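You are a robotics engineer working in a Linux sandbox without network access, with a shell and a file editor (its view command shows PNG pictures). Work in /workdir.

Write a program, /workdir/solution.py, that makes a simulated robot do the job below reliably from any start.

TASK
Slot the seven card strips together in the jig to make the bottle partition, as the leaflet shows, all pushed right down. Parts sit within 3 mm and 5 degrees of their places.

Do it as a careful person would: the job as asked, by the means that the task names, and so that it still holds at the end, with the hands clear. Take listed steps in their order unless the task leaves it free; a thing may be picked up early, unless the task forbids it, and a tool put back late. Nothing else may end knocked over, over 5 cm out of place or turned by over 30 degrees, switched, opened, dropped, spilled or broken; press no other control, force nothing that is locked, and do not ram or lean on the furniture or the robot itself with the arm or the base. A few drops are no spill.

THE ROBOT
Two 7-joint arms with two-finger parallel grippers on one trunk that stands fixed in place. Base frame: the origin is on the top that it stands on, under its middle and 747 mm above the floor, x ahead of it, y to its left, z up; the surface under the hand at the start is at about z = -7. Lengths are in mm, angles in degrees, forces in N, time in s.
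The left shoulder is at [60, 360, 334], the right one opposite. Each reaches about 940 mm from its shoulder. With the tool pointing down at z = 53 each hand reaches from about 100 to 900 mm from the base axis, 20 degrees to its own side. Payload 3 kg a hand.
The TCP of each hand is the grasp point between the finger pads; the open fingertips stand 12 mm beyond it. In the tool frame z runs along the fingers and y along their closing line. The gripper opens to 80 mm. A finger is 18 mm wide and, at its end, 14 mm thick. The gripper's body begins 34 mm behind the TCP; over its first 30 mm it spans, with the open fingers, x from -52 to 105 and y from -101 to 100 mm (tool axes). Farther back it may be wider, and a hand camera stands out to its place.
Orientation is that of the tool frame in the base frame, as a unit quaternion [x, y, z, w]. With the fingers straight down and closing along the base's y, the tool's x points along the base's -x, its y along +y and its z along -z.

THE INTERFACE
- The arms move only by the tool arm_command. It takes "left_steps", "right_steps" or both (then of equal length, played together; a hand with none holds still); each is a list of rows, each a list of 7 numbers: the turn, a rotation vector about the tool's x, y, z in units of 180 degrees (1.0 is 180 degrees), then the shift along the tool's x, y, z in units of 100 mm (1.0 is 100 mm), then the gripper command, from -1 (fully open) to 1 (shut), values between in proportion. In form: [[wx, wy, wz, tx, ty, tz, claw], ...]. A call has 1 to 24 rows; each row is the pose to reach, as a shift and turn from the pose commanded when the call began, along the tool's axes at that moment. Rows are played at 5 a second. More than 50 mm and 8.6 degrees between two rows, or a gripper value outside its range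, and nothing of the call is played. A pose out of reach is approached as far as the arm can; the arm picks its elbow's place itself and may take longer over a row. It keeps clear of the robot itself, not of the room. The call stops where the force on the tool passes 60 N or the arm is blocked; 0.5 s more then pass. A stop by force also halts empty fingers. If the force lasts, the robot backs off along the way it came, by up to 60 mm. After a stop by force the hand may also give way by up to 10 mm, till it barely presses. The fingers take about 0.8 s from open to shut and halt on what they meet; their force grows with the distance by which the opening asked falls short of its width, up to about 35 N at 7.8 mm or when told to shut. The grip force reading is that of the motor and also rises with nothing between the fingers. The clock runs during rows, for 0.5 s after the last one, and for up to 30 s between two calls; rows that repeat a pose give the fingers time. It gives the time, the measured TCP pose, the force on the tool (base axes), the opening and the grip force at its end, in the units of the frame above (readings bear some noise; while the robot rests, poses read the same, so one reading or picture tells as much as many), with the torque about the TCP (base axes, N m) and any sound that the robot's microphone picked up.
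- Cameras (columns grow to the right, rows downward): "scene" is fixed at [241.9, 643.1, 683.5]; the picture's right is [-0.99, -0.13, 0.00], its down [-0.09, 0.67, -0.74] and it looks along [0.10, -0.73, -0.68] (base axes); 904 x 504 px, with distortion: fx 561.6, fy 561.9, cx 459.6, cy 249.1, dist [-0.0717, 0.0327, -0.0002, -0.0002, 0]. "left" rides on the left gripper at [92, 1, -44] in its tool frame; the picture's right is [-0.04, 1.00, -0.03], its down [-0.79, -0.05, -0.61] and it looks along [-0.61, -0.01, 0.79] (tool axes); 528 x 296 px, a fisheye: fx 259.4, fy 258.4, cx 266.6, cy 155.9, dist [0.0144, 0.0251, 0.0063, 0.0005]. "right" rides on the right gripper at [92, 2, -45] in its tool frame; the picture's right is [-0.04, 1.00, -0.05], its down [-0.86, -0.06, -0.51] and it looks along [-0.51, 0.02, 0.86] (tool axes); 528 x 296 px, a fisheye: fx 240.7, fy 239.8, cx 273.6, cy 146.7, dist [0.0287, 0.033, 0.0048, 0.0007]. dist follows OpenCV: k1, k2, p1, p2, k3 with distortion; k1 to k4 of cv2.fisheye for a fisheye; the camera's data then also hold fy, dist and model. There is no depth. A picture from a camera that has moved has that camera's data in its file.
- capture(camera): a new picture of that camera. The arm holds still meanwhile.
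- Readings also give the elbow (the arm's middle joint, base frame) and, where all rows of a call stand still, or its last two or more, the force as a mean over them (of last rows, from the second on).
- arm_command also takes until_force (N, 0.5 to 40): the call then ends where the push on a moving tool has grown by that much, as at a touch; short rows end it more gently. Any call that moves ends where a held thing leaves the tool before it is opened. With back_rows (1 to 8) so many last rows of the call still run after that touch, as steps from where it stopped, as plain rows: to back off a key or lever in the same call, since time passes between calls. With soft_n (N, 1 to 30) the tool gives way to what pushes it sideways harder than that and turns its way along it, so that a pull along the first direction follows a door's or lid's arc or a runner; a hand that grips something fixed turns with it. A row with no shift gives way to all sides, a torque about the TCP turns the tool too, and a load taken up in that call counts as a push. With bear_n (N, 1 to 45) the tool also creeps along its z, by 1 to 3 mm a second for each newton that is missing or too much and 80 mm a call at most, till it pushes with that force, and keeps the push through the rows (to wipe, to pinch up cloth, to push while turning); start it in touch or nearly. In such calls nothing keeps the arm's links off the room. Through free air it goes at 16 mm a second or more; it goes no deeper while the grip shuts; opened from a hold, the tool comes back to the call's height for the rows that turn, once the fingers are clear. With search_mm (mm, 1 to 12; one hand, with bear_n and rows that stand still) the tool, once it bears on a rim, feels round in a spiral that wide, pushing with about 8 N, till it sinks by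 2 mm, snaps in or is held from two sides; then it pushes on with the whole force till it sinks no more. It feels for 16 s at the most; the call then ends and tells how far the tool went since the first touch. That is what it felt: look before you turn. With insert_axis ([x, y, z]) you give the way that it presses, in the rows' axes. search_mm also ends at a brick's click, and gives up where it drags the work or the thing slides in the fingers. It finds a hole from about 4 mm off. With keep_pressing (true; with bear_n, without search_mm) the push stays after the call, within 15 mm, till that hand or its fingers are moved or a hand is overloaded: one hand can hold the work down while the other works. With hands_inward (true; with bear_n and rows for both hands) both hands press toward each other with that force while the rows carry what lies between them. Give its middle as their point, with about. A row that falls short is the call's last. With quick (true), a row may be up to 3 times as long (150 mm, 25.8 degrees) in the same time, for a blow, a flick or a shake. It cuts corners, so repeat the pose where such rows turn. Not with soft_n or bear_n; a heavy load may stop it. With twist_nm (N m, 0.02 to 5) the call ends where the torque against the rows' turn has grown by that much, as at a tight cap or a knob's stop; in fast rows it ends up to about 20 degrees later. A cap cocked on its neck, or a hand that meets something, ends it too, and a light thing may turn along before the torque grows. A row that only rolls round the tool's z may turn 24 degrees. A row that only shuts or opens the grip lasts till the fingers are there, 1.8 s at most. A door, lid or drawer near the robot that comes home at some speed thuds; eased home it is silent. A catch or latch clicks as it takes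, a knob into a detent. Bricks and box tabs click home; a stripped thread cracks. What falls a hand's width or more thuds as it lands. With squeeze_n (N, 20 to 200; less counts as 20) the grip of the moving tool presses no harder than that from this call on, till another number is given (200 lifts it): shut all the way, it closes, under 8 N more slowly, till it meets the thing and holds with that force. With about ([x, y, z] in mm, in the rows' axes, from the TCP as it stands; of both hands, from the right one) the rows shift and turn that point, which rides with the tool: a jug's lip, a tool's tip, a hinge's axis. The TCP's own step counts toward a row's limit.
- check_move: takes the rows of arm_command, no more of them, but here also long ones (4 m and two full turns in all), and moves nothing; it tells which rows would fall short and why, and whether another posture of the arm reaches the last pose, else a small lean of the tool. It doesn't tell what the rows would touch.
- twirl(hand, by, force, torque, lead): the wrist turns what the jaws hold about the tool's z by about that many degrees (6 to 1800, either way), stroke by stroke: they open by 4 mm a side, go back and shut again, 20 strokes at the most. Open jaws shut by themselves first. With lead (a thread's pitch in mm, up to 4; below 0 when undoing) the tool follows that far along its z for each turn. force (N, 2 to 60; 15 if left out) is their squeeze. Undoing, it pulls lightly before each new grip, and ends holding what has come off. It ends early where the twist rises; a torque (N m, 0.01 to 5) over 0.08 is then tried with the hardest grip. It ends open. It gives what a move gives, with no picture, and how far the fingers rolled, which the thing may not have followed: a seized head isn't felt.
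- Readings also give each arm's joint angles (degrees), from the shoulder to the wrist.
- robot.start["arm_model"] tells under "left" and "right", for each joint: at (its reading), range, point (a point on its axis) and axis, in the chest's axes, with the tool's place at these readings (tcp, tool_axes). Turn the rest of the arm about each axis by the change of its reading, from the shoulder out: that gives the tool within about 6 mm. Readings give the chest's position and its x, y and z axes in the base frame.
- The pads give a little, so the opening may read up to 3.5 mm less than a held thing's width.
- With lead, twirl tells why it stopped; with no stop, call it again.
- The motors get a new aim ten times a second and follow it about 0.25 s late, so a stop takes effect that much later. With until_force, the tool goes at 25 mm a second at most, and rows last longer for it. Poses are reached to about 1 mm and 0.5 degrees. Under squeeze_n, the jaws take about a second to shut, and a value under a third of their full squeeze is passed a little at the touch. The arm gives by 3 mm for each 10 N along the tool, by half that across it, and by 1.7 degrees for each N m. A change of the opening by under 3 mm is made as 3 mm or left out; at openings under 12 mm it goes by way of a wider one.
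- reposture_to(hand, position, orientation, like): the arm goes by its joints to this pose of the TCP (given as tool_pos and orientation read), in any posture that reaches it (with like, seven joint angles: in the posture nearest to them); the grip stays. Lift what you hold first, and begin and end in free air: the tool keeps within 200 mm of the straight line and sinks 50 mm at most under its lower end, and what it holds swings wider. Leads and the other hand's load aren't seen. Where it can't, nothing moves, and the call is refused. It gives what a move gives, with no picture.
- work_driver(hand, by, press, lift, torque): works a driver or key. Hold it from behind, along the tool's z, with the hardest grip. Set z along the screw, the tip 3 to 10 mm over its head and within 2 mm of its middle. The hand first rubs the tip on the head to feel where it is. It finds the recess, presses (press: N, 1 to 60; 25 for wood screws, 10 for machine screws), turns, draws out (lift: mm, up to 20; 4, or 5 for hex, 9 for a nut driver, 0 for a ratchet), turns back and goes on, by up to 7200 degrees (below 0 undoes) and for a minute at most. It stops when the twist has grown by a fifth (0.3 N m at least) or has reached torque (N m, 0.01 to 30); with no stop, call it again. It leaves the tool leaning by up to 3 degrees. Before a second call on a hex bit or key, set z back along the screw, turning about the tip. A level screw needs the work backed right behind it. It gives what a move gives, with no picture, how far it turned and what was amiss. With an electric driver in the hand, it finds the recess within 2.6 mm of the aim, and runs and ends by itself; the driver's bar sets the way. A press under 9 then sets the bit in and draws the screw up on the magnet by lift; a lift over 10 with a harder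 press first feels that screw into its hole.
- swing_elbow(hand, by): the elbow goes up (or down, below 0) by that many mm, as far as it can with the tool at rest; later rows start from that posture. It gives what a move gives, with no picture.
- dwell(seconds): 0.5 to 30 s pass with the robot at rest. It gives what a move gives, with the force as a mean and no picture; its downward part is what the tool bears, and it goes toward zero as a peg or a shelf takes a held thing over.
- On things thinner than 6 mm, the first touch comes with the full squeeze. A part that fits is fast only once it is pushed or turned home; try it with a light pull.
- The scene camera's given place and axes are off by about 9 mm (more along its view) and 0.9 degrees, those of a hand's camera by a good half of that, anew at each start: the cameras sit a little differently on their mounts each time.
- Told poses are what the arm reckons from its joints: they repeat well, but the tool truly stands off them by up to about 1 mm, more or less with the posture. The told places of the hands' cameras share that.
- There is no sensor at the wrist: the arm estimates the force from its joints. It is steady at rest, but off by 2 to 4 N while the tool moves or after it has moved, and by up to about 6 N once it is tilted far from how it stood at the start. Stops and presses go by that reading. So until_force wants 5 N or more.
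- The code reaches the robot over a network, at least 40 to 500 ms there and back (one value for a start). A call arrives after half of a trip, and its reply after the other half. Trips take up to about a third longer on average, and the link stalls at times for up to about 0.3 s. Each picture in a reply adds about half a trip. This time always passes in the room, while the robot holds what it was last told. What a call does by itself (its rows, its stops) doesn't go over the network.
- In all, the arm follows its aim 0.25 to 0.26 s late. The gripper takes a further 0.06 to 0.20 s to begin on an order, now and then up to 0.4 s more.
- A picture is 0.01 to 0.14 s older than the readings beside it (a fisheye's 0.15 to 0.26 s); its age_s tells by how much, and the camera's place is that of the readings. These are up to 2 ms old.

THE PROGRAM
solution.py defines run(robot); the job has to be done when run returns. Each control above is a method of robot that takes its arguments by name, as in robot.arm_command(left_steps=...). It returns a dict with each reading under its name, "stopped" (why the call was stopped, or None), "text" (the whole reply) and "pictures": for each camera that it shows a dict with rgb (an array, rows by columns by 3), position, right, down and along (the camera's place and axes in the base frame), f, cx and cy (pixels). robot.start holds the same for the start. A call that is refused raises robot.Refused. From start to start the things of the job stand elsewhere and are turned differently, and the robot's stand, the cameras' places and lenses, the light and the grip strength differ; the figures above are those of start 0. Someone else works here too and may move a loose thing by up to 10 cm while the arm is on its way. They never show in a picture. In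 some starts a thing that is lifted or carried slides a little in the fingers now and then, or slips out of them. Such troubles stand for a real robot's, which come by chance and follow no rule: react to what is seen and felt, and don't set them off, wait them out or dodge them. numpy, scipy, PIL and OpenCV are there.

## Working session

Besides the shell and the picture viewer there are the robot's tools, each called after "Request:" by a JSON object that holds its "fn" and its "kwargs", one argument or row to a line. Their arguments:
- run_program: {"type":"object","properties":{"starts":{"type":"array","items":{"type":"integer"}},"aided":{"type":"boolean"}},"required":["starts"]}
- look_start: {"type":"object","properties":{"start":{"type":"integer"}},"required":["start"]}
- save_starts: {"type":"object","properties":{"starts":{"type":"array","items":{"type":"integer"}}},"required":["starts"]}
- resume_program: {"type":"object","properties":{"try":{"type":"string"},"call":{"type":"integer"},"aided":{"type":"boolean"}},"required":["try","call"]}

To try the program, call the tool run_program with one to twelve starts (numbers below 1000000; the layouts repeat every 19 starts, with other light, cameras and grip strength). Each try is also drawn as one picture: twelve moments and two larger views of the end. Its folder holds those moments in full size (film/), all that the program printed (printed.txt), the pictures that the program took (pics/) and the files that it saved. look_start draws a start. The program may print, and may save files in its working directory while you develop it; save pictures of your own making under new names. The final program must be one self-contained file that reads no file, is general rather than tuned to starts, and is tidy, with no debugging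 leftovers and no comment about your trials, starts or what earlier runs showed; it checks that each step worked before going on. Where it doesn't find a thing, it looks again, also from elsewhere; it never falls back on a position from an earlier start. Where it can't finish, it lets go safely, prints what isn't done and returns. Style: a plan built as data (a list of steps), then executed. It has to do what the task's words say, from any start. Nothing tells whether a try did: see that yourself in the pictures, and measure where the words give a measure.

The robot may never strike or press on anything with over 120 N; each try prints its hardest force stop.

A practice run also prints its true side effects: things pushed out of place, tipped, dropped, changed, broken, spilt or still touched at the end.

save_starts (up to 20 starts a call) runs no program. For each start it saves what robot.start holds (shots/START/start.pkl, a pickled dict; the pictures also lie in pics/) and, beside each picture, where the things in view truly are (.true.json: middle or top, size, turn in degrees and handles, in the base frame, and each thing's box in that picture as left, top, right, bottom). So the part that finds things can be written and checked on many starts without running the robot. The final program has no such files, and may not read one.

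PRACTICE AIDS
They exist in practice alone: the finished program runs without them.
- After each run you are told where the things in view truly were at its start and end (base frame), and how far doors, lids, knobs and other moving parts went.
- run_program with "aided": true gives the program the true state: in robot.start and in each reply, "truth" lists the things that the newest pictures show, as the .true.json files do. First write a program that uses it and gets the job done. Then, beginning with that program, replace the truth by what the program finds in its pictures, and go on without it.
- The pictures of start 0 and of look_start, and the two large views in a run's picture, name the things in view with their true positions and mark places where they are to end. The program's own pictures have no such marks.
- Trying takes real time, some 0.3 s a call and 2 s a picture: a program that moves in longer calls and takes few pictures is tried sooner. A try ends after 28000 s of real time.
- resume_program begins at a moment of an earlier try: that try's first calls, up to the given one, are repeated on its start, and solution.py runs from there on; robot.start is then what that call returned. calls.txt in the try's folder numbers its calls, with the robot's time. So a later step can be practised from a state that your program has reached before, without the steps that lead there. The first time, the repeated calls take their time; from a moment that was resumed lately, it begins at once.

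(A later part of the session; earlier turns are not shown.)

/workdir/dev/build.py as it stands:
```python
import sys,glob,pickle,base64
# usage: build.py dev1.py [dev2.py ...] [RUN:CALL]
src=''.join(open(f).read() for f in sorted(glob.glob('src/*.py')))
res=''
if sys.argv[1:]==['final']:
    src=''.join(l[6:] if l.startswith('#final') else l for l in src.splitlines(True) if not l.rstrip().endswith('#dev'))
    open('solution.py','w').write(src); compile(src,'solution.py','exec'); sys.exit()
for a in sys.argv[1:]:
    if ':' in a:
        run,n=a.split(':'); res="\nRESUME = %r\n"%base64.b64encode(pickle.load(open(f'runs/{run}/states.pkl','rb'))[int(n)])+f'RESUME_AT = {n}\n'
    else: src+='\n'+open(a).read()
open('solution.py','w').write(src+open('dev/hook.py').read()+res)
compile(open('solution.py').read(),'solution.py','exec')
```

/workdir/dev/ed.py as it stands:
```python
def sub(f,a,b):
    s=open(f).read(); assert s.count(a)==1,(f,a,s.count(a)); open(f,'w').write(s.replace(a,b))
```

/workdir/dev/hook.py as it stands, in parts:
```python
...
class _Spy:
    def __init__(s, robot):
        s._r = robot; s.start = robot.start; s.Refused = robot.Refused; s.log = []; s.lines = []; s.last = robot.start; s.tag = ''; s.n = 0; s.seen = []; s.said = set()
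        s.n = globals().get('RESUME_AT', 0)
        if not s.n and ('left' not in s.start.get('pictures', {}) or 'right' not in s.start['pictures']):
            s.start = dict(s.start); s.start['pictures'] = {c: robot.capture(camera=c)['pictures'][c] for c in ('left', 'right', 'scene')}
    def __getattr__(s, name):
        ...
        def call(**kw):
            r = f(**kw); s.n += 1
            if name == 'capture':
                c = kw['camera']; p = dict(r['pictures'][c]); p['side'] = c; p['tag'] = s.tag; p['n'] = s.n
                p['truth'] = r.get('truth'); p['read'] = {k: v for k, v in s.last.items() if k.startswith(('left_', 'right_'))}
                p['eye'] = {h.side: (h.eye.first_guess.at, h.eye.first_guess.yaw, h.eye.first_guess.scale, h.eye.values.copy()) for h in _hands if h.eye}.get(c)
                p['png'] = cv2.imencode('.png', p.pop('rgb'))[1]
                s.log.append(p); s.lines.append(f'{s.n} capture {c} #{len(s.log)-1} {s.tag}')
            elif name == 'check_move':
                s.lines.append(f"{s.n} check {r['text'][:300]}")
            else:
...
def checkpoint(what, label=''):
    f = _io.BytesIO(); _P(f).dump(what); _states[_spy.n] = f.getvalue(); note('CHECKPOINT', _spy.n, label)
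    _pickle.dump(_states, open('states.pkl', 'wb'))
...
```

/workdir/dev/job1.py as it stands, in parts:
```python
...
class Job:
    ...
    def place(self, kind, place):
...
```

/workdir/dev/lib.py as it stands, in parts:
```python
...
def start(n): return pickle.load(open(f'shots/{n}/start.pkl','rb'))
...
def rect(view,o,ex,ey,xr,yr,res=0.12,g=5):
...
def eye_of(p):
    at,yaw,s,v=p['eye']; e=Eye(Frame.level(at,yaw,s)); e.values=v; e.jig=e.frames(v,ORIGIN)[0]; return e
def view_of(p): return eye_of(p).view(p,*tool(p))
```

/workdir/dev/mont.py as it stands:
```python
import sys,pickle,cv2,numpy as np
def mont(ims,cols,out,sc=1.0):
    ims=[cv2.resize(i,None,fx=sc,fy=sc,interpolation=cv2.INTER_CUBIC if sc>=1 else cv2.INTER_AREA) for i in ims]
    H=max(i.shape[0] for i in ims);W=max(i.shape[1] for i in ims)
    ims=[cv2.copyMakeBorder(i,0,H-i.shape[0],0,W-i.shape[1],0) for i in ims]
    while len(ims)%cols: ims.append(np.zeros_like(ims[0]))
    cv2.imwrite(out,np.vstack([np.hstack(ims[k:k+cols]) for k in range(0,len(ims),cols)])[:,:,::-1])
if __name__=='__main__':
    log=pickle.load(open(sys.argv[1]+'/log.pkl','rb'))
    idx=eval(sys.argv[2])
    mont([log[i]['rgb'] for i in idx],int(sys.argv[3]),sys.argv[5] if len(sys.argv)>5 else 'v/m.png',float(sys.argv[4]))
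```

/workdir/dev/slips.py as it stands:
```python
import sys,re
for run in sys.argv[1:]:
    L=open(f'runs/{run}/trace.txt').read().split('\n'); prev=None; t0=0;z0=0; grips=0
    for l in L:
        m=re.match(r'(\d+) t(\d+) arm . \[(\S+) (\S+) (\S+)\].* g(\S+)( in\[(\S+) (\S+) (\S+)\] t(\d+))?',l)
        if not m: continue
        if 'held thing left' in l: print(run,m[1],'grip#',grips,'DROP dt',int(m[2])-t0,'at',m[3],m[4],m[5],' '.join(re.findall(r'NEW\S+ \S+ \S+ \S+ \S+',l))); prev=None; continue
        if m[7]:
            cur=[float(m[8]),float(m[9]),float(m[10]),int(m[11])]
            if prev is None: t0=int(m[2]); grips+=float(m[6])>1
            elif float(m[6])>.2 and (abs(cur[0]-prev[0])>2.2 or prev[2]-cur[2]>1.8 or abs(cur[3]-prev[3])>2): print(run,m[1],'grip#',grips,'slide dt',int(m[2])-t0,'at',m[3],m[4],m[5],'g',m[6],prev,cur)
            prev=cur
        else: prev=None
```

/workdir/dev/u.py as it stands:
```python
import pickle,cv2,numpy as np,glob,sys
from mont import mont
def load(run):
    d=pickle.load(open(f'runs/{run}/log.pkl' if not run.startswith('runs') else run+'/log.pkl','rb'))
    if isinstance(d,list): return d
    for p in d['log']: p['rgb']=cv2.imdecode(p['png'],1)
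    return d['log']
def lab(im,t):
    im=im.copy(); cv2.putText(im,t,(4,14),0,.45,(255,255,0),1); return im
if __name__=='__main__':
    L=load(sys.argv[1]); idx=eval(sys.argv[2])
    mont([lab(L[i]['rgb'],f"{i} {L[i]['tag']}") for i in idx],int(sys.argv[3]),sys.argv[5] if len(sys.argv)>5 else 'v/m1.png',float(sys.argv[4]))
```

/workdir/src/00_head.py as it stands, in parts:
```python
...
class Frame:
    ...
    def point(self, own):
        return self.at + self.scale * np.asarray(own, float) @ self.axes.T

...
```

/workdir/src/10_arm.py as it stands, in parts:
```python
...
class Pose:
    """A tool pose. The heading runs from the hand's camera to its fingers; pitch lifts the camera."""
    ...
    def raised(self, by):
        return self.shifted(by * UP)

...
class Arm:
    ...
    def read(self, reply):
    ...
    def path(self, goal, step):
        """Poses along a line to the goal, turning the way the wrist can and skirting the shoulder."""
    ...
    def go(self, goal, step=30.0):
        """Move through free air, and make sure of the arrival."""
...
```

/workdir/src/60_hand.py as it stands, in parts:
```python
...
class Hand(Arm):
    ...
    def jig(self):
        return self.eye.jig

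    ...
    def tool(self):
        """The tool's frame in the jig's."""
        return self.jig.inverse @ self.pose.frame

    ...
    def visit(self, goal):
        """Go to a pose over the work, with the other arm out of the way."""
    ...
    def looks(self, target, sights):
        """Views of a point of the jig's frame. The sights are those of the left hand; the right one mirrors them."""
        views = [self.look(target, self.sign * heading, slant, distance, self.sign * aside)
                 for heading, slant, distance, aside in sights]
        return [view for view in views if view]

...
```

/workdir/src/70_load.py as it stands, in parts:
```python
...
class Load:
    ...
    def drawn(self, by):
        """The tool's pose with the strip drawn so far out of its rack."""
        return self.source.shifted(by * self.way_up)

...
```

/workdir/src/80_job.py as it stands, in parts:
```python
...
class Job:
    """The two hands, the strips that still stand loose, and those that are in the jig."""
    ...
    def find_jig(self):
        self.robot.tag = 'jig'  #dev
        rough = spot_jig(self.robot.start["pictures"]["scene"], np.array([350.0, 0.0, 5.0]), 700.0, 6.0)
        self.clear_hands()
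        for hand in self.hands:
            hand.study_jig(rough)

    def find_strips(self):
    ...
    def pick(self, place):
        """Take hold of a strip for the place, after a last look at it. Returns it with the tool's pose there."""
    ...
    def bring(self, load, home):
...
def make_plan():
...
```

View /workdir/v/m1.png

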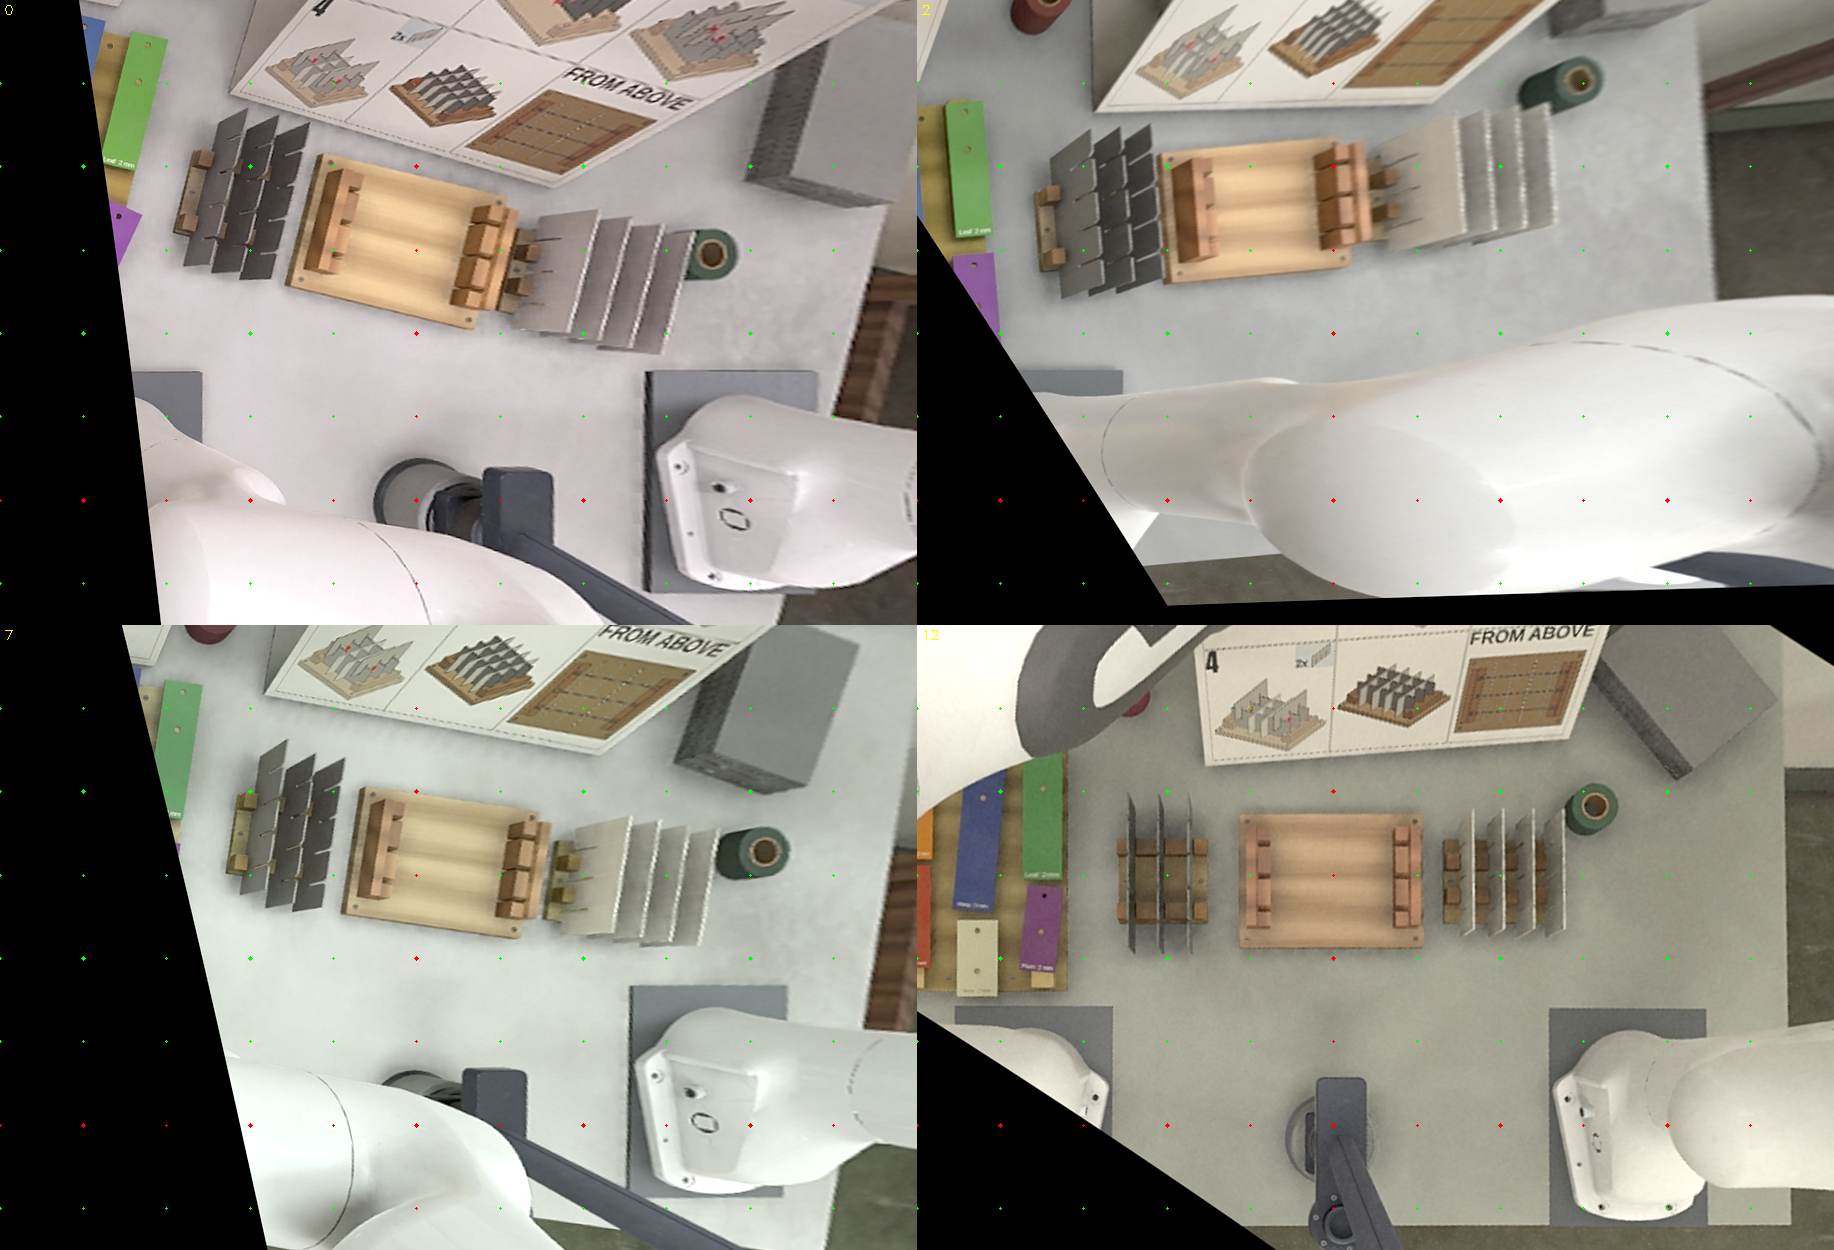

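```bash
cd /workdir && python3 - <<'EOF'
exec(open('dev/ed.py').read())
sub('dev/hook.py',"""            r = f(**kw); s.n += 1
""","""            fake = False
            if name == 'arm_command' and s.drop_in is not None:
                key = [k for k in kw if k.endswith('_steps')][0]; rows = kw[key]
                if s.last[key[:-5]+'finger_gap'] < 4 and rows[0][6] == 1.0:
                    if s.drop_in < len(rows):
                        kw[key] = rows[:s.drop_in]+[row[:6]+[0.8] for row in (rows+rows[-1:]*2)[s.drop_in:s.drop_in+4]]; fake = True; s.drop_in = None
                    else: s.drop_in -= len(rows)
            r = f(**kw); s.n += 1
            if fake:
                r = dict(f(**{key: [[0, 0, 0, 0, 0, 0, 1.0]]*3})); s.n += 1; r['stopped'] = '): test drop, held thing left'
""")
sub('dev/hook.py',"s.seen = [];","s.seen = []; s.drop_in = None;")
EOF
cat > dev/x6.py <<'EOF'
PLACES = [s.arguments[0] for s in make_plan() if s.action is Job.slot_in]
SIGHTS = [(0, 8, 215, -115), (0, 35, 230, 0), (0, 8, 215, 115), (-90, 5, 215, 70), (-45, 0, 210, 0)]
def run(robot):
    rng = np.random.default_rng(int(abs(robot.start['pictures']['scene']['position'][0])*1000))
    job = Job(robot); job.find_jig(); job.find_strips()
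    def shoot(hand, at, kind):
        robot.tag = f'fallen {kind} {at[0]:.0f} {at[1]:.0f}'; hand.opening = 80.0
        hand.looks([min(at[0], 0), at[1], 15.0], SIGHTS); checkpoint(job, 'fallen')
    def attempt(place, drop=None, table=False):
        try:
            load, home = job.pick(place)
        except Trouble as t:
            return print(t)
        robot.drop_in = drop
        try:
            if table:
                load.hand.go(load.drawn(90.0), 15.0)
                load.hand.visit(Pose(load.hand.jig.point([-140, rng.uniform(60, 150)*np.sign(load.hand.tool.at[1]), 130]), load.source.heading+rng.uniform(0, 70)*-load.hand.sign))
                robot.drop_in = 3; load.hand.go(load.hand.aim.raised(-70), 15.0)
            job.bring(load, home); job.seated.append(place)
        except Trouble as t:
            if 'test' not in str(t): print(t)
            if 'left' in str(t)[12:]: shoot(load.hand, load.hand.tool.at, place.kind)
        robot.drop_in = None
    n = rng.integers(0, 4)
    for i in range(n): attempt(PLACES[len(job.seated)])
    if n < 3: attempt(PLACES[len(job.seated)], int(rng.integers(8, 42)))
    attempt(PLACES[3 + rng.integers(0, 4)], int(rng.integers(8, 30 if n == 3 else 16)))
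    attempt(PLACES[0 if n < 2 else 3], None, True)
    if n == 3: attempt(PLACES[3], int(rng.integers(8, 16)))
EOF
python3 dev/build.py dev/x6.py
```

```text
(no output)
```

Request:
{"fn": "run_program", "kwargs": {
  "starts": [0,3,6,8,10,12,14,17],
  "aided": true
}}

```text
start 0: the program ran to its end; ended at 382 s after 261 calls; force stops 0; side effects: part short was dropped, not set down; picture: runs/029_start0/film.png
truly, at the start (base frame, mm): long strip middle [367.0, 263.0, 29.0], turned -14.0 degrees; long strip middle [359.0, 230.0, 29.0], turned -14.0 degrees; long strip middle [351.0, 197.0, 29.0], turned -14.0 degrees; short strip middle [274.0, -114.0, 29.0], turned -14.0 degrees; short strip middle [266.0, -147.0, 29.0], turned -14.0 degrees; short strip middle [258.0, -179.0, 29.0], turned -14.0 degrees; short strip middle [250.0, -212.0, 29.0], turned -14.0 degrees; leaflet middle [516.0, 14.0, 118.0], turned -107.0 degrees; spine cloth roll middle [293.0, -301.0, 6.0], turned -115.0 degrees; green swatch middle [473.0, 347.0, 12.0], turned -104.0 degrees; spine cloth roll middle [673.0, 253.0, 6.0], turned -106.0 degrees; blue swatch middle [481.0, 424.0, 12.0], turned -104.0 degrees; cut board pile middle [454.0, -457.0, 10.0], turned -16.0 degrees; purple swatch middle [300.0, 384.0, 12.0], turned -115.0 degrees; orange swatch middle [516.0, 502.0, 12.0], turned -106.0 degrees
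truly, at the end (base frame, mm): long strip middle [275.0, 45.0, 35.0], turned 76.0 degrees; long strip middle [311.0, 37.0, 35.0], turned 76.0 degrees; long strip middle [347.0, 27.0, 33.0], turned 76.0 degrees; short strip middle [144.0, 10.0, 21.0], turned -37.0 degrees; short strip middle [295.0, -16.0, 69.0], turned -12.0 degrees; short strip middle [259.0, -180.0, 29.0], turned -14.0 degrees; short strip middle [250.0, -212.0, 29.0], turned -14.0 degrees; spine cloth roll middle [293.0, -301.0, 6.0], turned -115.0 degrees; cut board pile middle [454.0, -457.0, 10.0], turned -16.0 degrees; leaflet middle [516.0, 14.0, 118.0], turned -107.0 degrees
lR0.7 lR-0.3 lR0.7 a short strip slipped out of the fingers

END l-37,0,30/2 l0,1,30/2 l37,0,28/3 s-156,-65,16/0 s-3,-54,64/4 s2,-222,24/0 s1,-255,24/0
real 447 cpu 11

start 3: the program ran to its end; ended at 383 s after 226 calls; force stops 0; side effects: part short was dropped, not set down; picture: runs/029_start3/film.png
truly, at the start (base frame, mm): long strip middle [375.0, 314.0, 34.0], turned -3.0 degrees; long strip middle [373.0, 280.0, 34.0], turned -3.0 degrees; long strip middle [371.0, 246.0, 34.0], turned -3.0 degrees; short strip middle [355.0, -74.0, 34.0], turned -3.0 degrees; short strip middle [354.0, -108.0, 34.0], turned -3.0 degrees; short strip middle [352.0, -141.0, 34.0], turned -3.0 degrees; short strip middle [350.0, -175.0, 34.0], turned -3.0 degrees; leaflet middle [645.0, 66.0, 134.0], turned -93.0 degrees; green swatch middle [465.0, 407.0, 17.0], turned -85.0 degrees; purple swatch middle [299.0, 425.0, 17.0], turned -93.0 degrees; spine cloth roll middle [593.0, 350.0, 11.0], turned -103.0 degrees; blue swatch middle [456.0, 493.0, 17.0], turned -93.0 degrees; cut board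 pile middle [606.0, -298.0, 15.0], turned 118.0 degrees; cream swatch middle [269.0, 501.0, 17.0], turned -91.0 degrees; orange swatch middle [460.0, 565.0, 17.0], turned -93.0 degrees; red swatch middle [294.0, 584.0, 17.0], turned -103.0 degrees
truly, at the end (base frame, mm): long strip middle [325.0, 82.0, 38.0], turned 87.0 degrees; long strip middle [363.0, 81.0, 38.0], turned 87.0 degrees; long strip middle [400.0, 79.0, 38.0], turned 87.0 degrees; short strip middle [358.0, -33.0, 30.0], turned -3.0 degrees; short strip middle [205.0, -69.0, -1.0], turned 26.0 degrees; short strip middle [352.0, -141.0, 34.0], turned -3.0 degrees; short strip middle [350.0, -175.0, 34.0], turned -3.0 degrees; orange swatch middle [460.0, 565.0, 17.0], turned -93.0 degrees; red swatch middle [294.0, 584.0, 17.0], turned -103.0 degrees; blue swatch middle [456.0, 493.0, 17.0], turned -93.0 degrees; cream swatch middle [269.0, 501.0, 17.0], turned -91.0 degrees; title cover middle [298.0, 751.0, 17.0], turned -93.0 degrees; purple swatch middle [299.0, 425.0, 17.0], turned -93.0 degrees; leaflet middle [668.0, 643.0, 134.0], turned -91.0 degrees; binding nut middle [233.0, 667.0, 3.0], turned 49.0 degrees; green swatch middle [465.0, 407.0, 17.0], turned -85.0 degrees
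lR1.5 lR1.6 a long strip slipped out of the fingers

END l-38,0,28/0 l0,0,28/0 l37,0,28/0 s1,-114,20/110 s-150,-157,-11/90 s0,-222,24/0 s0,-256,24/0
real 424 cpu 11

start 6: the program ran to its end; ended at 306 s after 221 calls; force stops 0; side effects: part short was dropped, not set down; picture: runs/029_start6/film.png
truly, at the start (base frame, mm): 
truly, at the end (base frame, mm): long strip middle [298.0, -129.0, 37.0], turned -104.0 degrees; long strip middle [243.0, -344.0, 33.0], turned 166.0 degrees; long strip middle [334.0, -138.0, 37.0], turned 76.0 degrees; short strip middle [360.0, 9.0, 21.0], turned 144.0 degrees; short strip middle [252.0, -312.0, 33.0], turned -14.0 degrees; short strip middle [221.0, 77.0, -1.0], turned 113.0 degrees; short strip middle [235.0, -376.0, 33.0], turned -14.0 degrees; purple swatch middle [318.0, 222.0, 17.0], turned -95.0 degrees; green swatch middle [463.0, 181.0, 17.0], turned -104.0 degrees; cream swatch middle [311.0, 298.0, 17.0], turned -104.0 degrees; cut board pile middle [446.0, -540.0, 18.0], turned -16.0 degrees; spine cloth roll middle [266.0, -544.0, 10.0], turned -117.0 degrees; leaflet middle [504.0, -231.0, 128.0], turned -102.0 degrees; blue swatch middle [452.0, 267.0, 17.0], turned -118.0 degrees; red swatch middle [351.0, 366.0, 17.0], turned -104.0 degrees; binding nut middle [327.0, 418.0, 4.0], turned 128.0 degrees
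lL-0.1 lL0.9 the left arm does not reach [ 243. -343.   77.]

END l1,0,28/0 l1,-222,24/0 l38,0,28/0 s26,149,12/90 s2,-189,24/0 s-125,180,-10/90 s1,-255,24/0
real 363 cpu 11

start 8: the program ran to its end; ended at 294 s after 220 calls; force stops 0; side effects: part short was dropped, not set down; picture: runs/029_start8/film.png
truly, at the start (base frame, mm): long strip middle [337.0, 198.0, 34.0], turned -8.0 degrees; long strip middle [333.0, 166.0, 34.0], turned -8.0 degrees; long strip middle [281.0, -219.0, 34.0], turned 172.0 degrees; short strip middle [272.0, -283.0, 34.0], turned 172.0 degrees; short strip middle [285.0, -187.0, 34.0], turned -8.0 degrees; short strip middle [277.0, -251.0, 34.0], turned -8.0 degrees; short strip middle [329.0, 134.0, 34.0], turned -8.0 degrees; leaflet middle [529.0, -55.0, 138.0], turned -101.0 degrees; spine cloth roll middle [609.0, 231.0, 13.0], turned -90.0 degrees; green swatch middle [434.0, 295.0, 19.0], turned -98.0 degrees; blue swatch middle [424.0, 378.0, 19.0], turned -97.0 degrees; leaflet middle [660.0, 505.0, 138.0], turned -98.0 degrees; spine cloth roll middle [360.0, -407.0, 13.0], turned -128.0 degrees; orange swatch middle [465.0, 444.0, 19.0], turned -98.0 degrees; cut board pile middle [499.0, -494.0, 18.0], turned -12.0 degrees; purple swatch middle [277.0, 328.0, 19.0], turned -110.0 degrees
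truly, at the end (base frame, mm): long strip middle [338.0, 198.0, 34.0], turned -8.0 degrees; long strip middle [342.0, -36.0, 38.0], turned -98.0 degrees; long strip middle [281.0, -219.0, 34.0], turned 172.0 degrees; short strip middle [272.0, -283.0, 34.0], turned 172.0 degrees; short strip middle [138.0, -100.0, 26.0], turned -42.0 degrees; short strip middle [277.0, -251.0, 34.0], turned -8.0 degrees; short strip middle [311.0, 92.0, 7.0], turned -8.0 degrees; spine cloth roll middle [360.0, -407.0, 13.0], turned -128.0 degrees; leaflet middle [529.0, -55.0, 138.0], turned -101.0 degrees; cut board pile middle [499.0, -494.0, 18.0], turned -12.0 degrees
a long strip slid in the fingers
lL0.2 a long strip slid in the fingers

END l0,232,23/0 l36,1,27/0 l0,-189,23/0 s-1,-253,23/0 s-158,-90,15/0 s0,-221,23/0 s-12,123,-4/75
real 332 cpu 11

start 10: the program ran to its end; ended at 373 s after 252 calls; force stops 0; side effects: part short was dropped, not set down; picture: runs/029_start10/film.png
truly, at the start (base frame, mm): long strip middle [321.0, 255.0, 29.0], turned -10.0 degrees; long strip middle [248.0, -161.0, 29.0], turned -10.0 degrees; long strip middle [236.0, -228.0, 29.0], turned -10.0 degrees; short strip middle [254.0, -128.0, 29.0], turned -10.0 degrees; short strip middle [315.0, 221.0, 29.0], turned -10.0 degrees; short strip middle [242.0, -194.0, 29.0], turned -10.0 degrees; short strip middle [309.0, 188.0, 29.0], turned -10.0 degrees; leaflet middle [506.0, -34.0, 119.0], turned -91.0 degrees; leaflet middle [655.0, 547.0, 119.0], turned -100.0 degrees; orange swatch middle [458.0, 494.0, 12.0], turned -100.0 degrees; blue swatch middle [423.0, 423.0, 12.0], turned -100.0 degrees; green swatch middle [421.0, 346.0, 12.0],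 turned -100.0 degrees; cream swatch middle [285.0, 456.0, 12.0], turned -81.0 degrees; red swatch middle [287.0, 522.0, 12.0], turned -84.0 degrees; spine cloth roll middle [536.0, 243.0, 7.0], turned -49.0 degrees; purple swatch middle [259.0, 374.0, 12.0], turned -100.0 degrees
truly, at the end (base frame, mm): long strip middle [244.0, 30.0, 33.0], turned 80.0 degrees; long strip middle [319.0, 18.0, 33.0], turned -100.0 degrees; long strip middle [316.0, 128.0, 52.0], turned -97.0 degrees; short strip middle [259.0, -128.0, 29.0], turned -10.0 degrees; short strip middle [315.0, 223.0, 29.0], turned -10.0 degrees; short strip middle [242.0, -194.0, 29.0], turned -10.0 degrees; short strip middle [334.0, 187.0, 50.0], turned -18.0 degrees; spine cloth roll middle [251.0, -343.0, 7.0], turned -55.0 degrees; leaflet middle [506.0, -34.0, 119.0], turned -91.0 degrees; cut board pile middle [462.0, -397.0, 10.0], turned 34.0 degrees
lL0.5 lL0.9 lR-0.3 a short strip slid in the fingers
the fingers met something on their way round a short strip

END l-36,0,29/3 l40,1,29/3 l17,109,48/37 s6,-153,25/0 s0,202,25/4 s1,-221,25/0 s25,170,46/29
real 437 cpu 11

start 12: the program ran to its end; ended at 409 s after 275 calls; force stops 0; side effects: part short was dropped, not set down; picture: runs/029_start12/film.png
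truly, at the start (base frame, mm): long strip middle [306.0, 235.0, 36.0], turned 0.0 degrees; long strip middle [306.0, 201.0, 36.0], turned 0.0 degrees; long strip middle [306.0, 168.0, 36.0], turned 0.0 degrees; short strip middle [308.0, -153.0, 36.0], turned 0.0 degrees; short strip middle [308.0, -187.0, 36.0], turned 0.0 degrees; short strip middle [309.0, -221.0, 36.0], turned 0.0 degrees; short strip middle [309.0, -254.0, 36.0], turned 0.0 degrees; leaflet middle [563.0, -58.0, 138.0], turned -85.0 degrees; spine cloth roll middle [534.0, 246.0, 13.0], turned 135.0 degrees; spine cloth roll middle [392.0, -306.0, 13.0], turned -123.0 degrees; cut board pile middle [543.0, -409.0, 19.0], turned 39.0 degrees; green swatch middle [388.0, 343.0, 19.0], turned -90.0 degrees; blue swatch middle [365.0, 417.0, 19.0], turned -95.0 degrees; purple swatch middle [247.0, 343.0, 19.0], turned -95.0 degrees; orange swatch middle [398.0, 495.0, 19.0], turned -90.0 degrees
truly, at the end (base frame, mm): long strip middle [270.0, 1.0, 40.0], turned 90.0 degrees; long strip middle [308.0, 1.0, 40.0], turned 90.0 degrees; long strip middle [346.0, 1.0, 40.0], turned 90.0 degrees; short strip middle [310.0, 48.0, 87.0], turned 0.0 degrees; short strip middle [150.0, -67.0, 1.0], turned 0.0 degrees; short strip middle [312.0, -218.0, 36.0], turned 0.0 degrees; short strip middle [309.0, -254.0, 36.0], turned 0.0 degrees; spine cloth roll middle [392.0, -306.0, 13.0], turned -123.0 degrees; leaflet middle [563.0, -58.0, 138.0], turned -85.0 degrees; cut board pile middle [543.0, -409.0, 19.0], turned 39.0 degrees
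lR-0.0 lR0.0 lR0.1 
END l-37,-1,28/3 l1,-1,28/3 l39,-1,28/3 s3,46,75/3 s-158,-68,-11/90 s3,-220,24/5 s0,-256,24/0
real 467 cpu 12

start 14: the program ran to its end; ended at 316 s after 182 calls; force stops 0; side effects: none; picture: runs/029_start14/film.png
truly, at the start (base frame, mm): 
truly, at the end (base frame, mm): 
a long strip shifted in the fingers
the left arm does not reach [ 253. -361.   77.]
real 322 cpu 11

start 17: the program ran to its end; ended at 253 s after 180 calls; force stops 0; side effects: part short was dropped, not set down; picture: runs/029_start17/film.png
truly, at the start (base frame, mm): 
truly, at the end (base frame, mm): long strip middle [306.0, 179.0, 27.0], turned 9.0 degrees; long strip middle [185.0, 4.0, -5.0], turned 69.0 degrees; long strip middle [376.0, -42.0, 40.0], turned -81.0 degrees; short strip middle [368.0, -207.0, 27.0], turned 9.0 degrees; short strip middle [372.0, -236.0, 27.0], turned 9.0 degrees; short strip middle [377.0, -267.0, 27.0], turned 9.0 degrees; short strip middle [382.0, -298.0, 27.0], turned 9.0 degrees; purple swatch middle [197.0, 279.0, 13.0], turned -95.0 degrees; leaflet middle [527.0, 567.0, 132.0], turned -81.0 degrees; green swatch middle [371.0, 300.0, 13.0], turned -81.0 degrees; cream swatch middle [186.0, 348.0, 13.0], turned -81.0 degrees; blue swatch middle [338.0, 370.0, 13.0], turned -83.0 degrees; orange swatch middle [343.0, 451.0, 13.0], turned -87.0 degrees; leaflet middle [617.0, -22.0, 132.0], turned -82.0 degrees; red swatch middle [195.0, 426.0, 13.0], turned -81.0 degrees; spine cloth roll middle [552.0, 261.0, 6.0], turned -83.0 degrees

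END l0,231,22/0 l-147,78,-10/90 l34,2,35/7 s0,-160,22/6 s0,-189,22/0 s0,-220,22/0 s0,-252,22/0
real 277 cpu 10
```

```bash
cd /workdir && python3 - <<'EOF'
import sys; sys.path.insert(0,'dev')
from u import *
ims=[]
for r in (0,3,6,8,10,12,14,17):
    L=load(f'029_start{r}'); G={}
    for p in L:
        if p['tag'].startswith('fallen'): G.setdefault(p['tag'],[]).append(p)
    for t,P in G.items(): ims.append(lab(P[min(1,len(P)-1)]['rgb'][20:250,110:430],f"{r} {t[7:]} n{len(P)}"))
mont(ims,5,'v/m1.png',1.2)
EOF
for r in 6 14; do tail -7 runs/029_start$r/trace.txt | cut -c1-330; done; grep -B3 -A3 "inhand" runs/029_start14/trace.txt | head -8 | cut -c1-150
```

```text
215 t302 arm l [-68.2 110.3 143.0] h-90.2 p32.8 b-0.2 F[0.4 0.6 -0.1] g79.9   
216 t303 arm l [-68.1 110.5 143.0] h-90.1 p32.7 b-0.3 F[0.4 0.6 -0.1] g79.9   
217 capture left #48 fallen short -140 148
218 t305 arm l [-105.4 111.2 134.2] h-45.1 p38.1 b0.3 F[0.3 -0.4 -2.0] g79.9   
219 t306 arm l [-105.4 111.2 134.1] h-45.1 p38.1 b0.3 F[0.3 -0.4 -2.0] g79.9   
220 capture left #49 fallen short -140 148
   # CHECKPOINT 220 fallen
176 capture left #45 strip
   # plan long [   0.14 -264.84   24.41] left 0.0 0.0 0 -90 [ 0.18 -0.06  0.24 -0.47  0.07 -0.09]
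177 t310 arm l [0.3 -253.4 105.1] h-0.2 p0.2 b-0.4 F[-1.9 1.5 -0.8] g13.6   
178 t311 swi l [0.2 -253.5 105.0] h-0.2 p0.2 b-0.4 F[-1.8 -1.2 0.7] g13.6 hand=left by=200.0  
179 t312 arm l [0.3 -254.1 94.0] h-0.2 p0.1 b-0.4 F[-0.5 0.0 -0.1] g13.6   
180 t314 arm l [0.1 -253.9 94.2] h-0.2 p0.2 b-0.4 F[-0.2 0.3 0.0] g13.6   
181 t315 arm l [0.1 -253.9 94.1] h-0.2 p0.2 b-0.4 F[-0.3 0.2 -0.2] g13.6   
100 t181 arm l [36.9 -0.3 71.9] h-90.1 p0.0 b0.2 F[-0.4 0.9 -0.2] g1.9 until=8.0  
101 t182 arm l [36.8 -0.3 72.2] h-90.1 p0.0 b0.2 F[-0.4 0.8 -0.5] g1.9   
102 capture left #27 held long 0.00 0.0
   # inhand 5.4 4.2 1.8
103 t184 arm l [36.6 -0.1 129.4] h-90.1 p0.0 b0.2 F[-0.8 2.4 0.1] g1.9   
104 t189 arm l [-0.1 -188.6 129.8] h0.0 p0.1 b-0.1 F[-0.4 1.4 0.8] g1.9   
105 t193 arm l [0.4 -188.2 58.7] h-0.1 p0.1 b-0.1 F[-3.2 -0.2 1.1] g1.9 until=8.0  
```

View /workdir/v/m1.png

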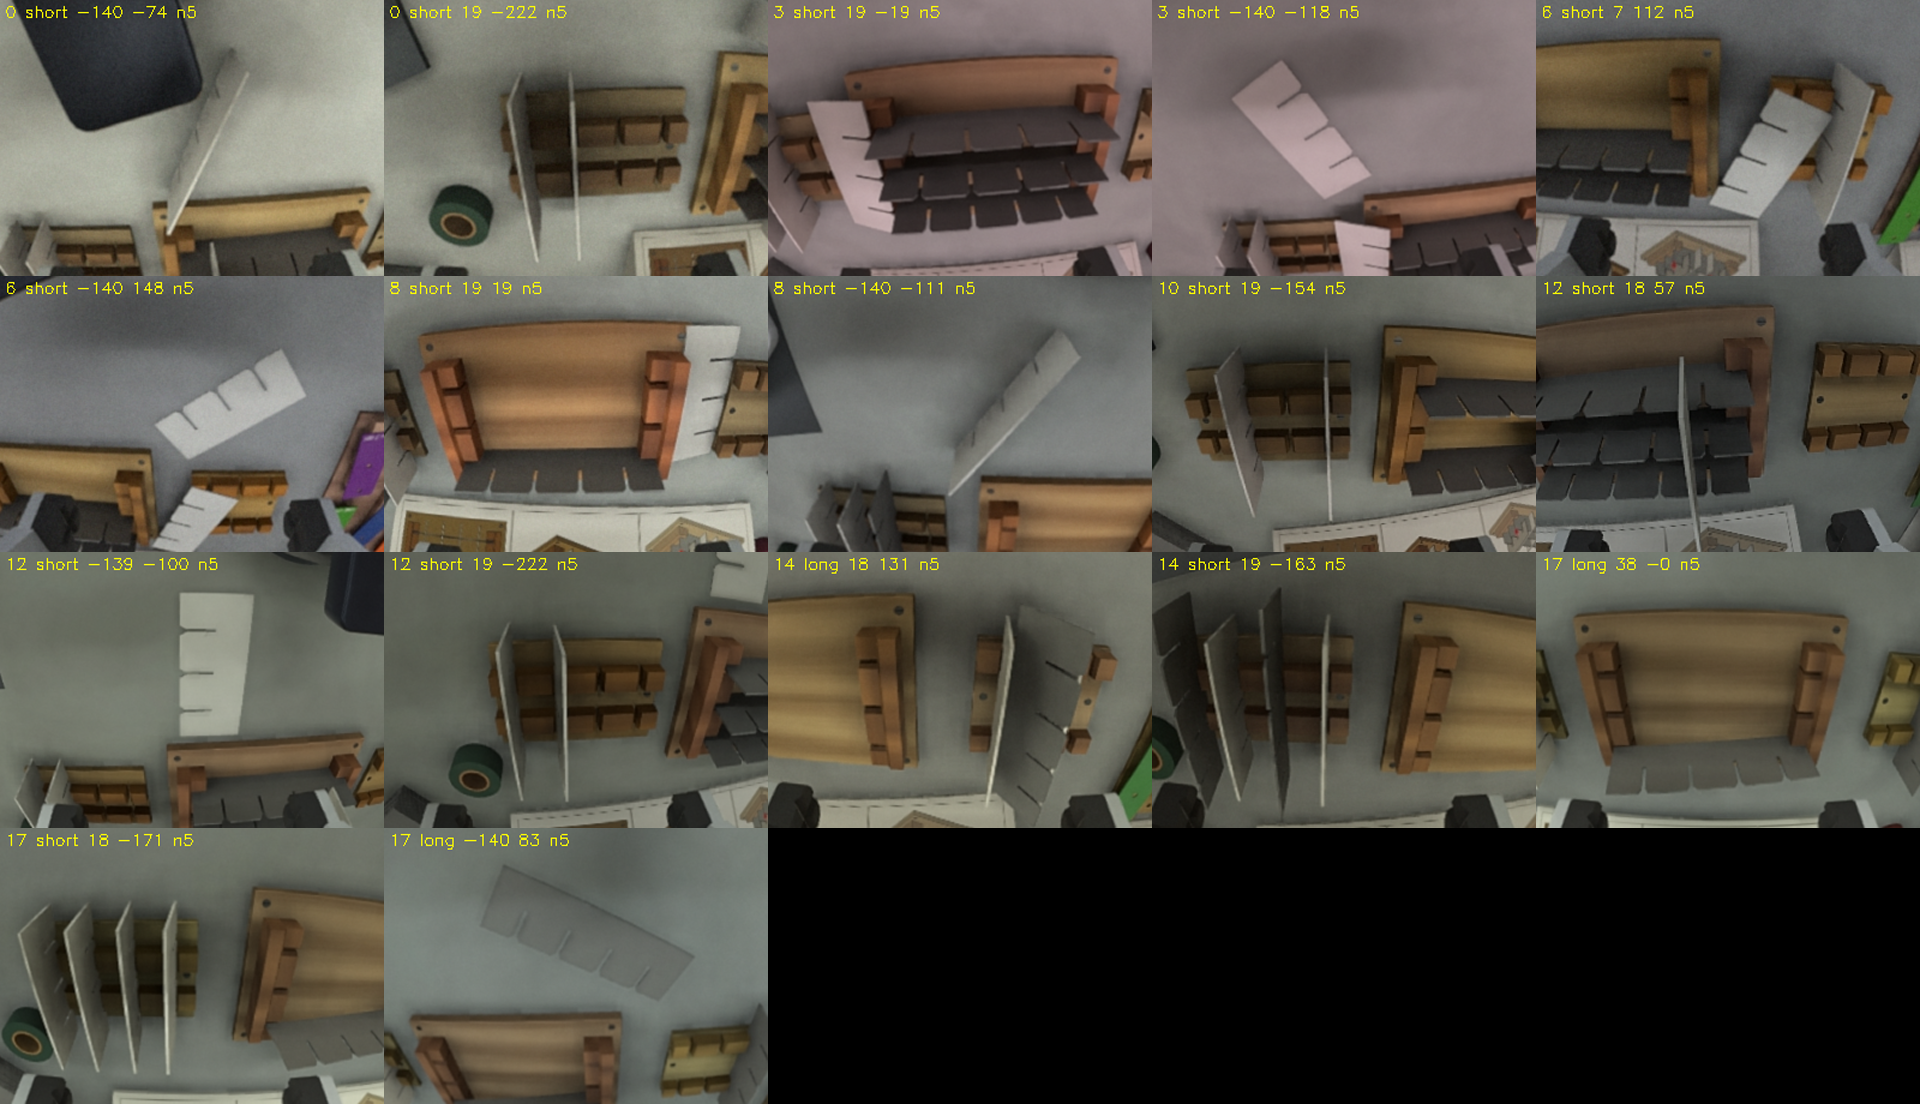

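```bash
cd /workdir && python3 dev/slips.py $(cd runs; ls -d 028* 029*) | grep slide | cut -c1-150; grep -h inhand runs/02[89]*/trace.txt | awk '{printf "%s/%s/%s ", $3,$4,$5}'; echo; for r in 8 10; do grep -A3 "held long\|held short" runs/029_start$r/trace.txt | grep " g[01]\.[0-6]" | cut -c1-130; done; grep -B4 -A2 "test drop" runs/029_start0/trace.txt | head -7 | cut -c1-250;  grep NEWl runs/029_start0/trace.txt | tail -3 | cut -c1-250
```

```text
029_start8 95 grip# 1 slide dt 2 at 0.4 -188.4 59.7 g 1.1 [-1.0, -0.1, -16.3, 0] [-0.8, -0.4, -28.5, 0]
029_start8 146 grip# 3 slide dt 2 at 0.0 232.1 59.6 g 1.1 [-0.3, 0.7, -16.4, 0] [-0.0, 0.1, -32.5, 0]
0.2/0.8/0.1 0.4/2.6/1.0 0.2/1.6/0.6 0.4/0.7/0.8 0.2/0.6/0.2 0.2/0.7/0.8 0.3/0.1/0.2 1.9/4.9/1.7 0.1/1.1/0.1 0.4/0.1/0.0 0.4/1.7/1.3 1.6/7.3/3.4 0.3/0.1/0.3 0.1/0.1/0.3 0.2/0.5/0.1 5.4/4.2/1.8 1.4/0.7/0.4 0.2/1.6/1.2 1.2/0.6/0.4 2.0/0.9/1.2 1.0/1.9/0.1 0.3/1.9/0.4 
95 t124 arm l [0.4 -188.4 59.7] h-0.1 p-0.2 b-0.1 F[-1.0 -0.6 0.0] g1.1 in[-0.8 -0.4 -28.5] t0   
96 t125 arm l [0.3 -188.5 59.5] h-0.1 p-0.2 b-0.1 F[-0.9 -0.5 0.0] g1.1 in[-0.7 -0.3 -28.3] t0 until=8.0  
97 t127 arm l [0.6 -189.3 51.5] h-0.1 p-0.2 b-0.1 F[0.0 -1.0 0.2] g1.1 in[-1.0 0.5 -28.3] t0 until=8.0 STOP  the force on the tool
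146 t204 arm r [0.0 232.1 59.6] h-0.4 p-0.0 b-0.3 F[-1.0 0.1 -1.4] g1.1 in[-0.0 0.1 -32.5] t0   
147 t205 arm r [0.0 232.1 59.5] h-0.4 p-0.0 b-0.3 F[-1.0 0.1 -1.5] g1.1 in[-0.0 0.1 -32.4] t0 until=8.0  
148 t207 arm r [-0.3 233.3 54.8] h-0.3 p-0.0 b-0.3 F[0.2 0.9 -0.3] g1.1 in[0.2 -0.2 -31.7] t1 until=8.0 STOP  the force on the too
166 t228 arm r [18.3 17.9 132.8] h0.1 p0.2 b-0.0 F[-0.7 1.0 -0.8] g0.0 NEWs[-12.2 123.5 -3.9] y0 t75  STOP  test drop, held thing 
235 t357 arm l [18.9 -153.6 131.5] h0.3 p-0.4 b-0.5 F[-0.7 -1.6 0.3] g0.0 NEWs[6.1 -153.1 24.5] y0 t0  STOP  test drop, held thing
190 capture left #37 held short 19.00 0.0
191 t299 arm l [18.3 -187.8 61.2] h-0.0 p-0.1 b0.0 F[-0.7 -0.5 -1.4] g2.0 in[-19.0 0.0 -16.7] t0   
192 t301 arm l [18.7 -187.9 131.9] h-0.0 p-0.1 b0.0 F[-1.5 -0.8 -2.1] g2.0 in[-18.4 0.4 -17.4] t0   
193 t303 arm l [19.4 -56.8 135.2] h-0.0 p-0.1 b0.0 F[-1.2 -1.2 0.9] g2.0 in[-18.3 -0.7 -17.7] t0   
195 t306 arm l [19.3 -57.9 120.1] h-0.0 p-0.1 b0.0 F[0.0 -0.2 1.9] g0.0 in[-15.9 -0.1 -50.6] t4 NEWl[-36.5 -0.9 28.5] y89 t3 NEWl[39.4 0.3 28.5] y89 t3 until=8.0 STOP  test drop, held thing left 
196 t307 arm l [19.3 -57.9 120.2] h-0.0 p-0.1 b0.0 F[0.1 -0.3 1.9] g0.0 in[-15.9 -0.1 -50.7] t4   
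197 capture left #38 held short 19.00 0.0
195 t306 arm l [19.3 -57.9 120.1] h-0.0 p-0.1 b0.0 F[0.0 -0.2 1.9] g0.0 in[-15.9 -0.1 -50.6] t4 NEWl[-36.5 -0.9 28.5] y89 t3 NEWl[39.4 0.3 28.5] y89 t3 until=8.0 STOP  test drop, held thing left 
206 t318 arm l [19.1 -155.1 42.0] h-0.1 p0.0 b0.3 F[-0.1 -3.5 2.9] g14.0 NEWl[37.2 0.8 28.5] y89 t3 NEWs[-1.3 -56.1 60.5] y1 t3 until=10.0  
210 t323 arm l [19.0 -153.1 131.7] h-0.0 p-0.1 b-0.2 F[-1.2 -0.9 -0.2] g2.0 in[-17.9 -0.2 -18.2] t0 NEWl[-36.8 0.0 30.5] y89 t2 NEWl[0.1 0.9 30.5] y89 t2 NEWs[-2.7 -54.4 64.5] y1 t4   
```

```bash
cd /workdir && cat > dev/a6.py <<'EOF'
exec(open('dev/lib.py').read())
ims=[]
L=load('028_start41'); p=L[-2]; v=view_of(p); s=eye_of(p).jig.scale
for z in (-3.5,16.5): ims.append(lab(rect(v,np.array([0,200/s,z]),(0,1,0),(-1,0,0),(-80,80),(-60,60),.22,10),f'z{z}'))
L=load('029_start12'); p=[p for p in L if p['tag'].startswith('fallen short 19 -222')][2]; v=view_of(p); s=eye_of(p).jig.scale
for z in (-3.5,16.5): ims.append(lab(rect(v,np.array([0,-205/s,z]),(0,1,0),(-1,0,0),(-80,80),(-60,60),.22,10),f'z{z}'))
mont(ims,2,'v/m1.png',1.0)
EOF
python3 dev/a6.py
```

```text
(no output)
```

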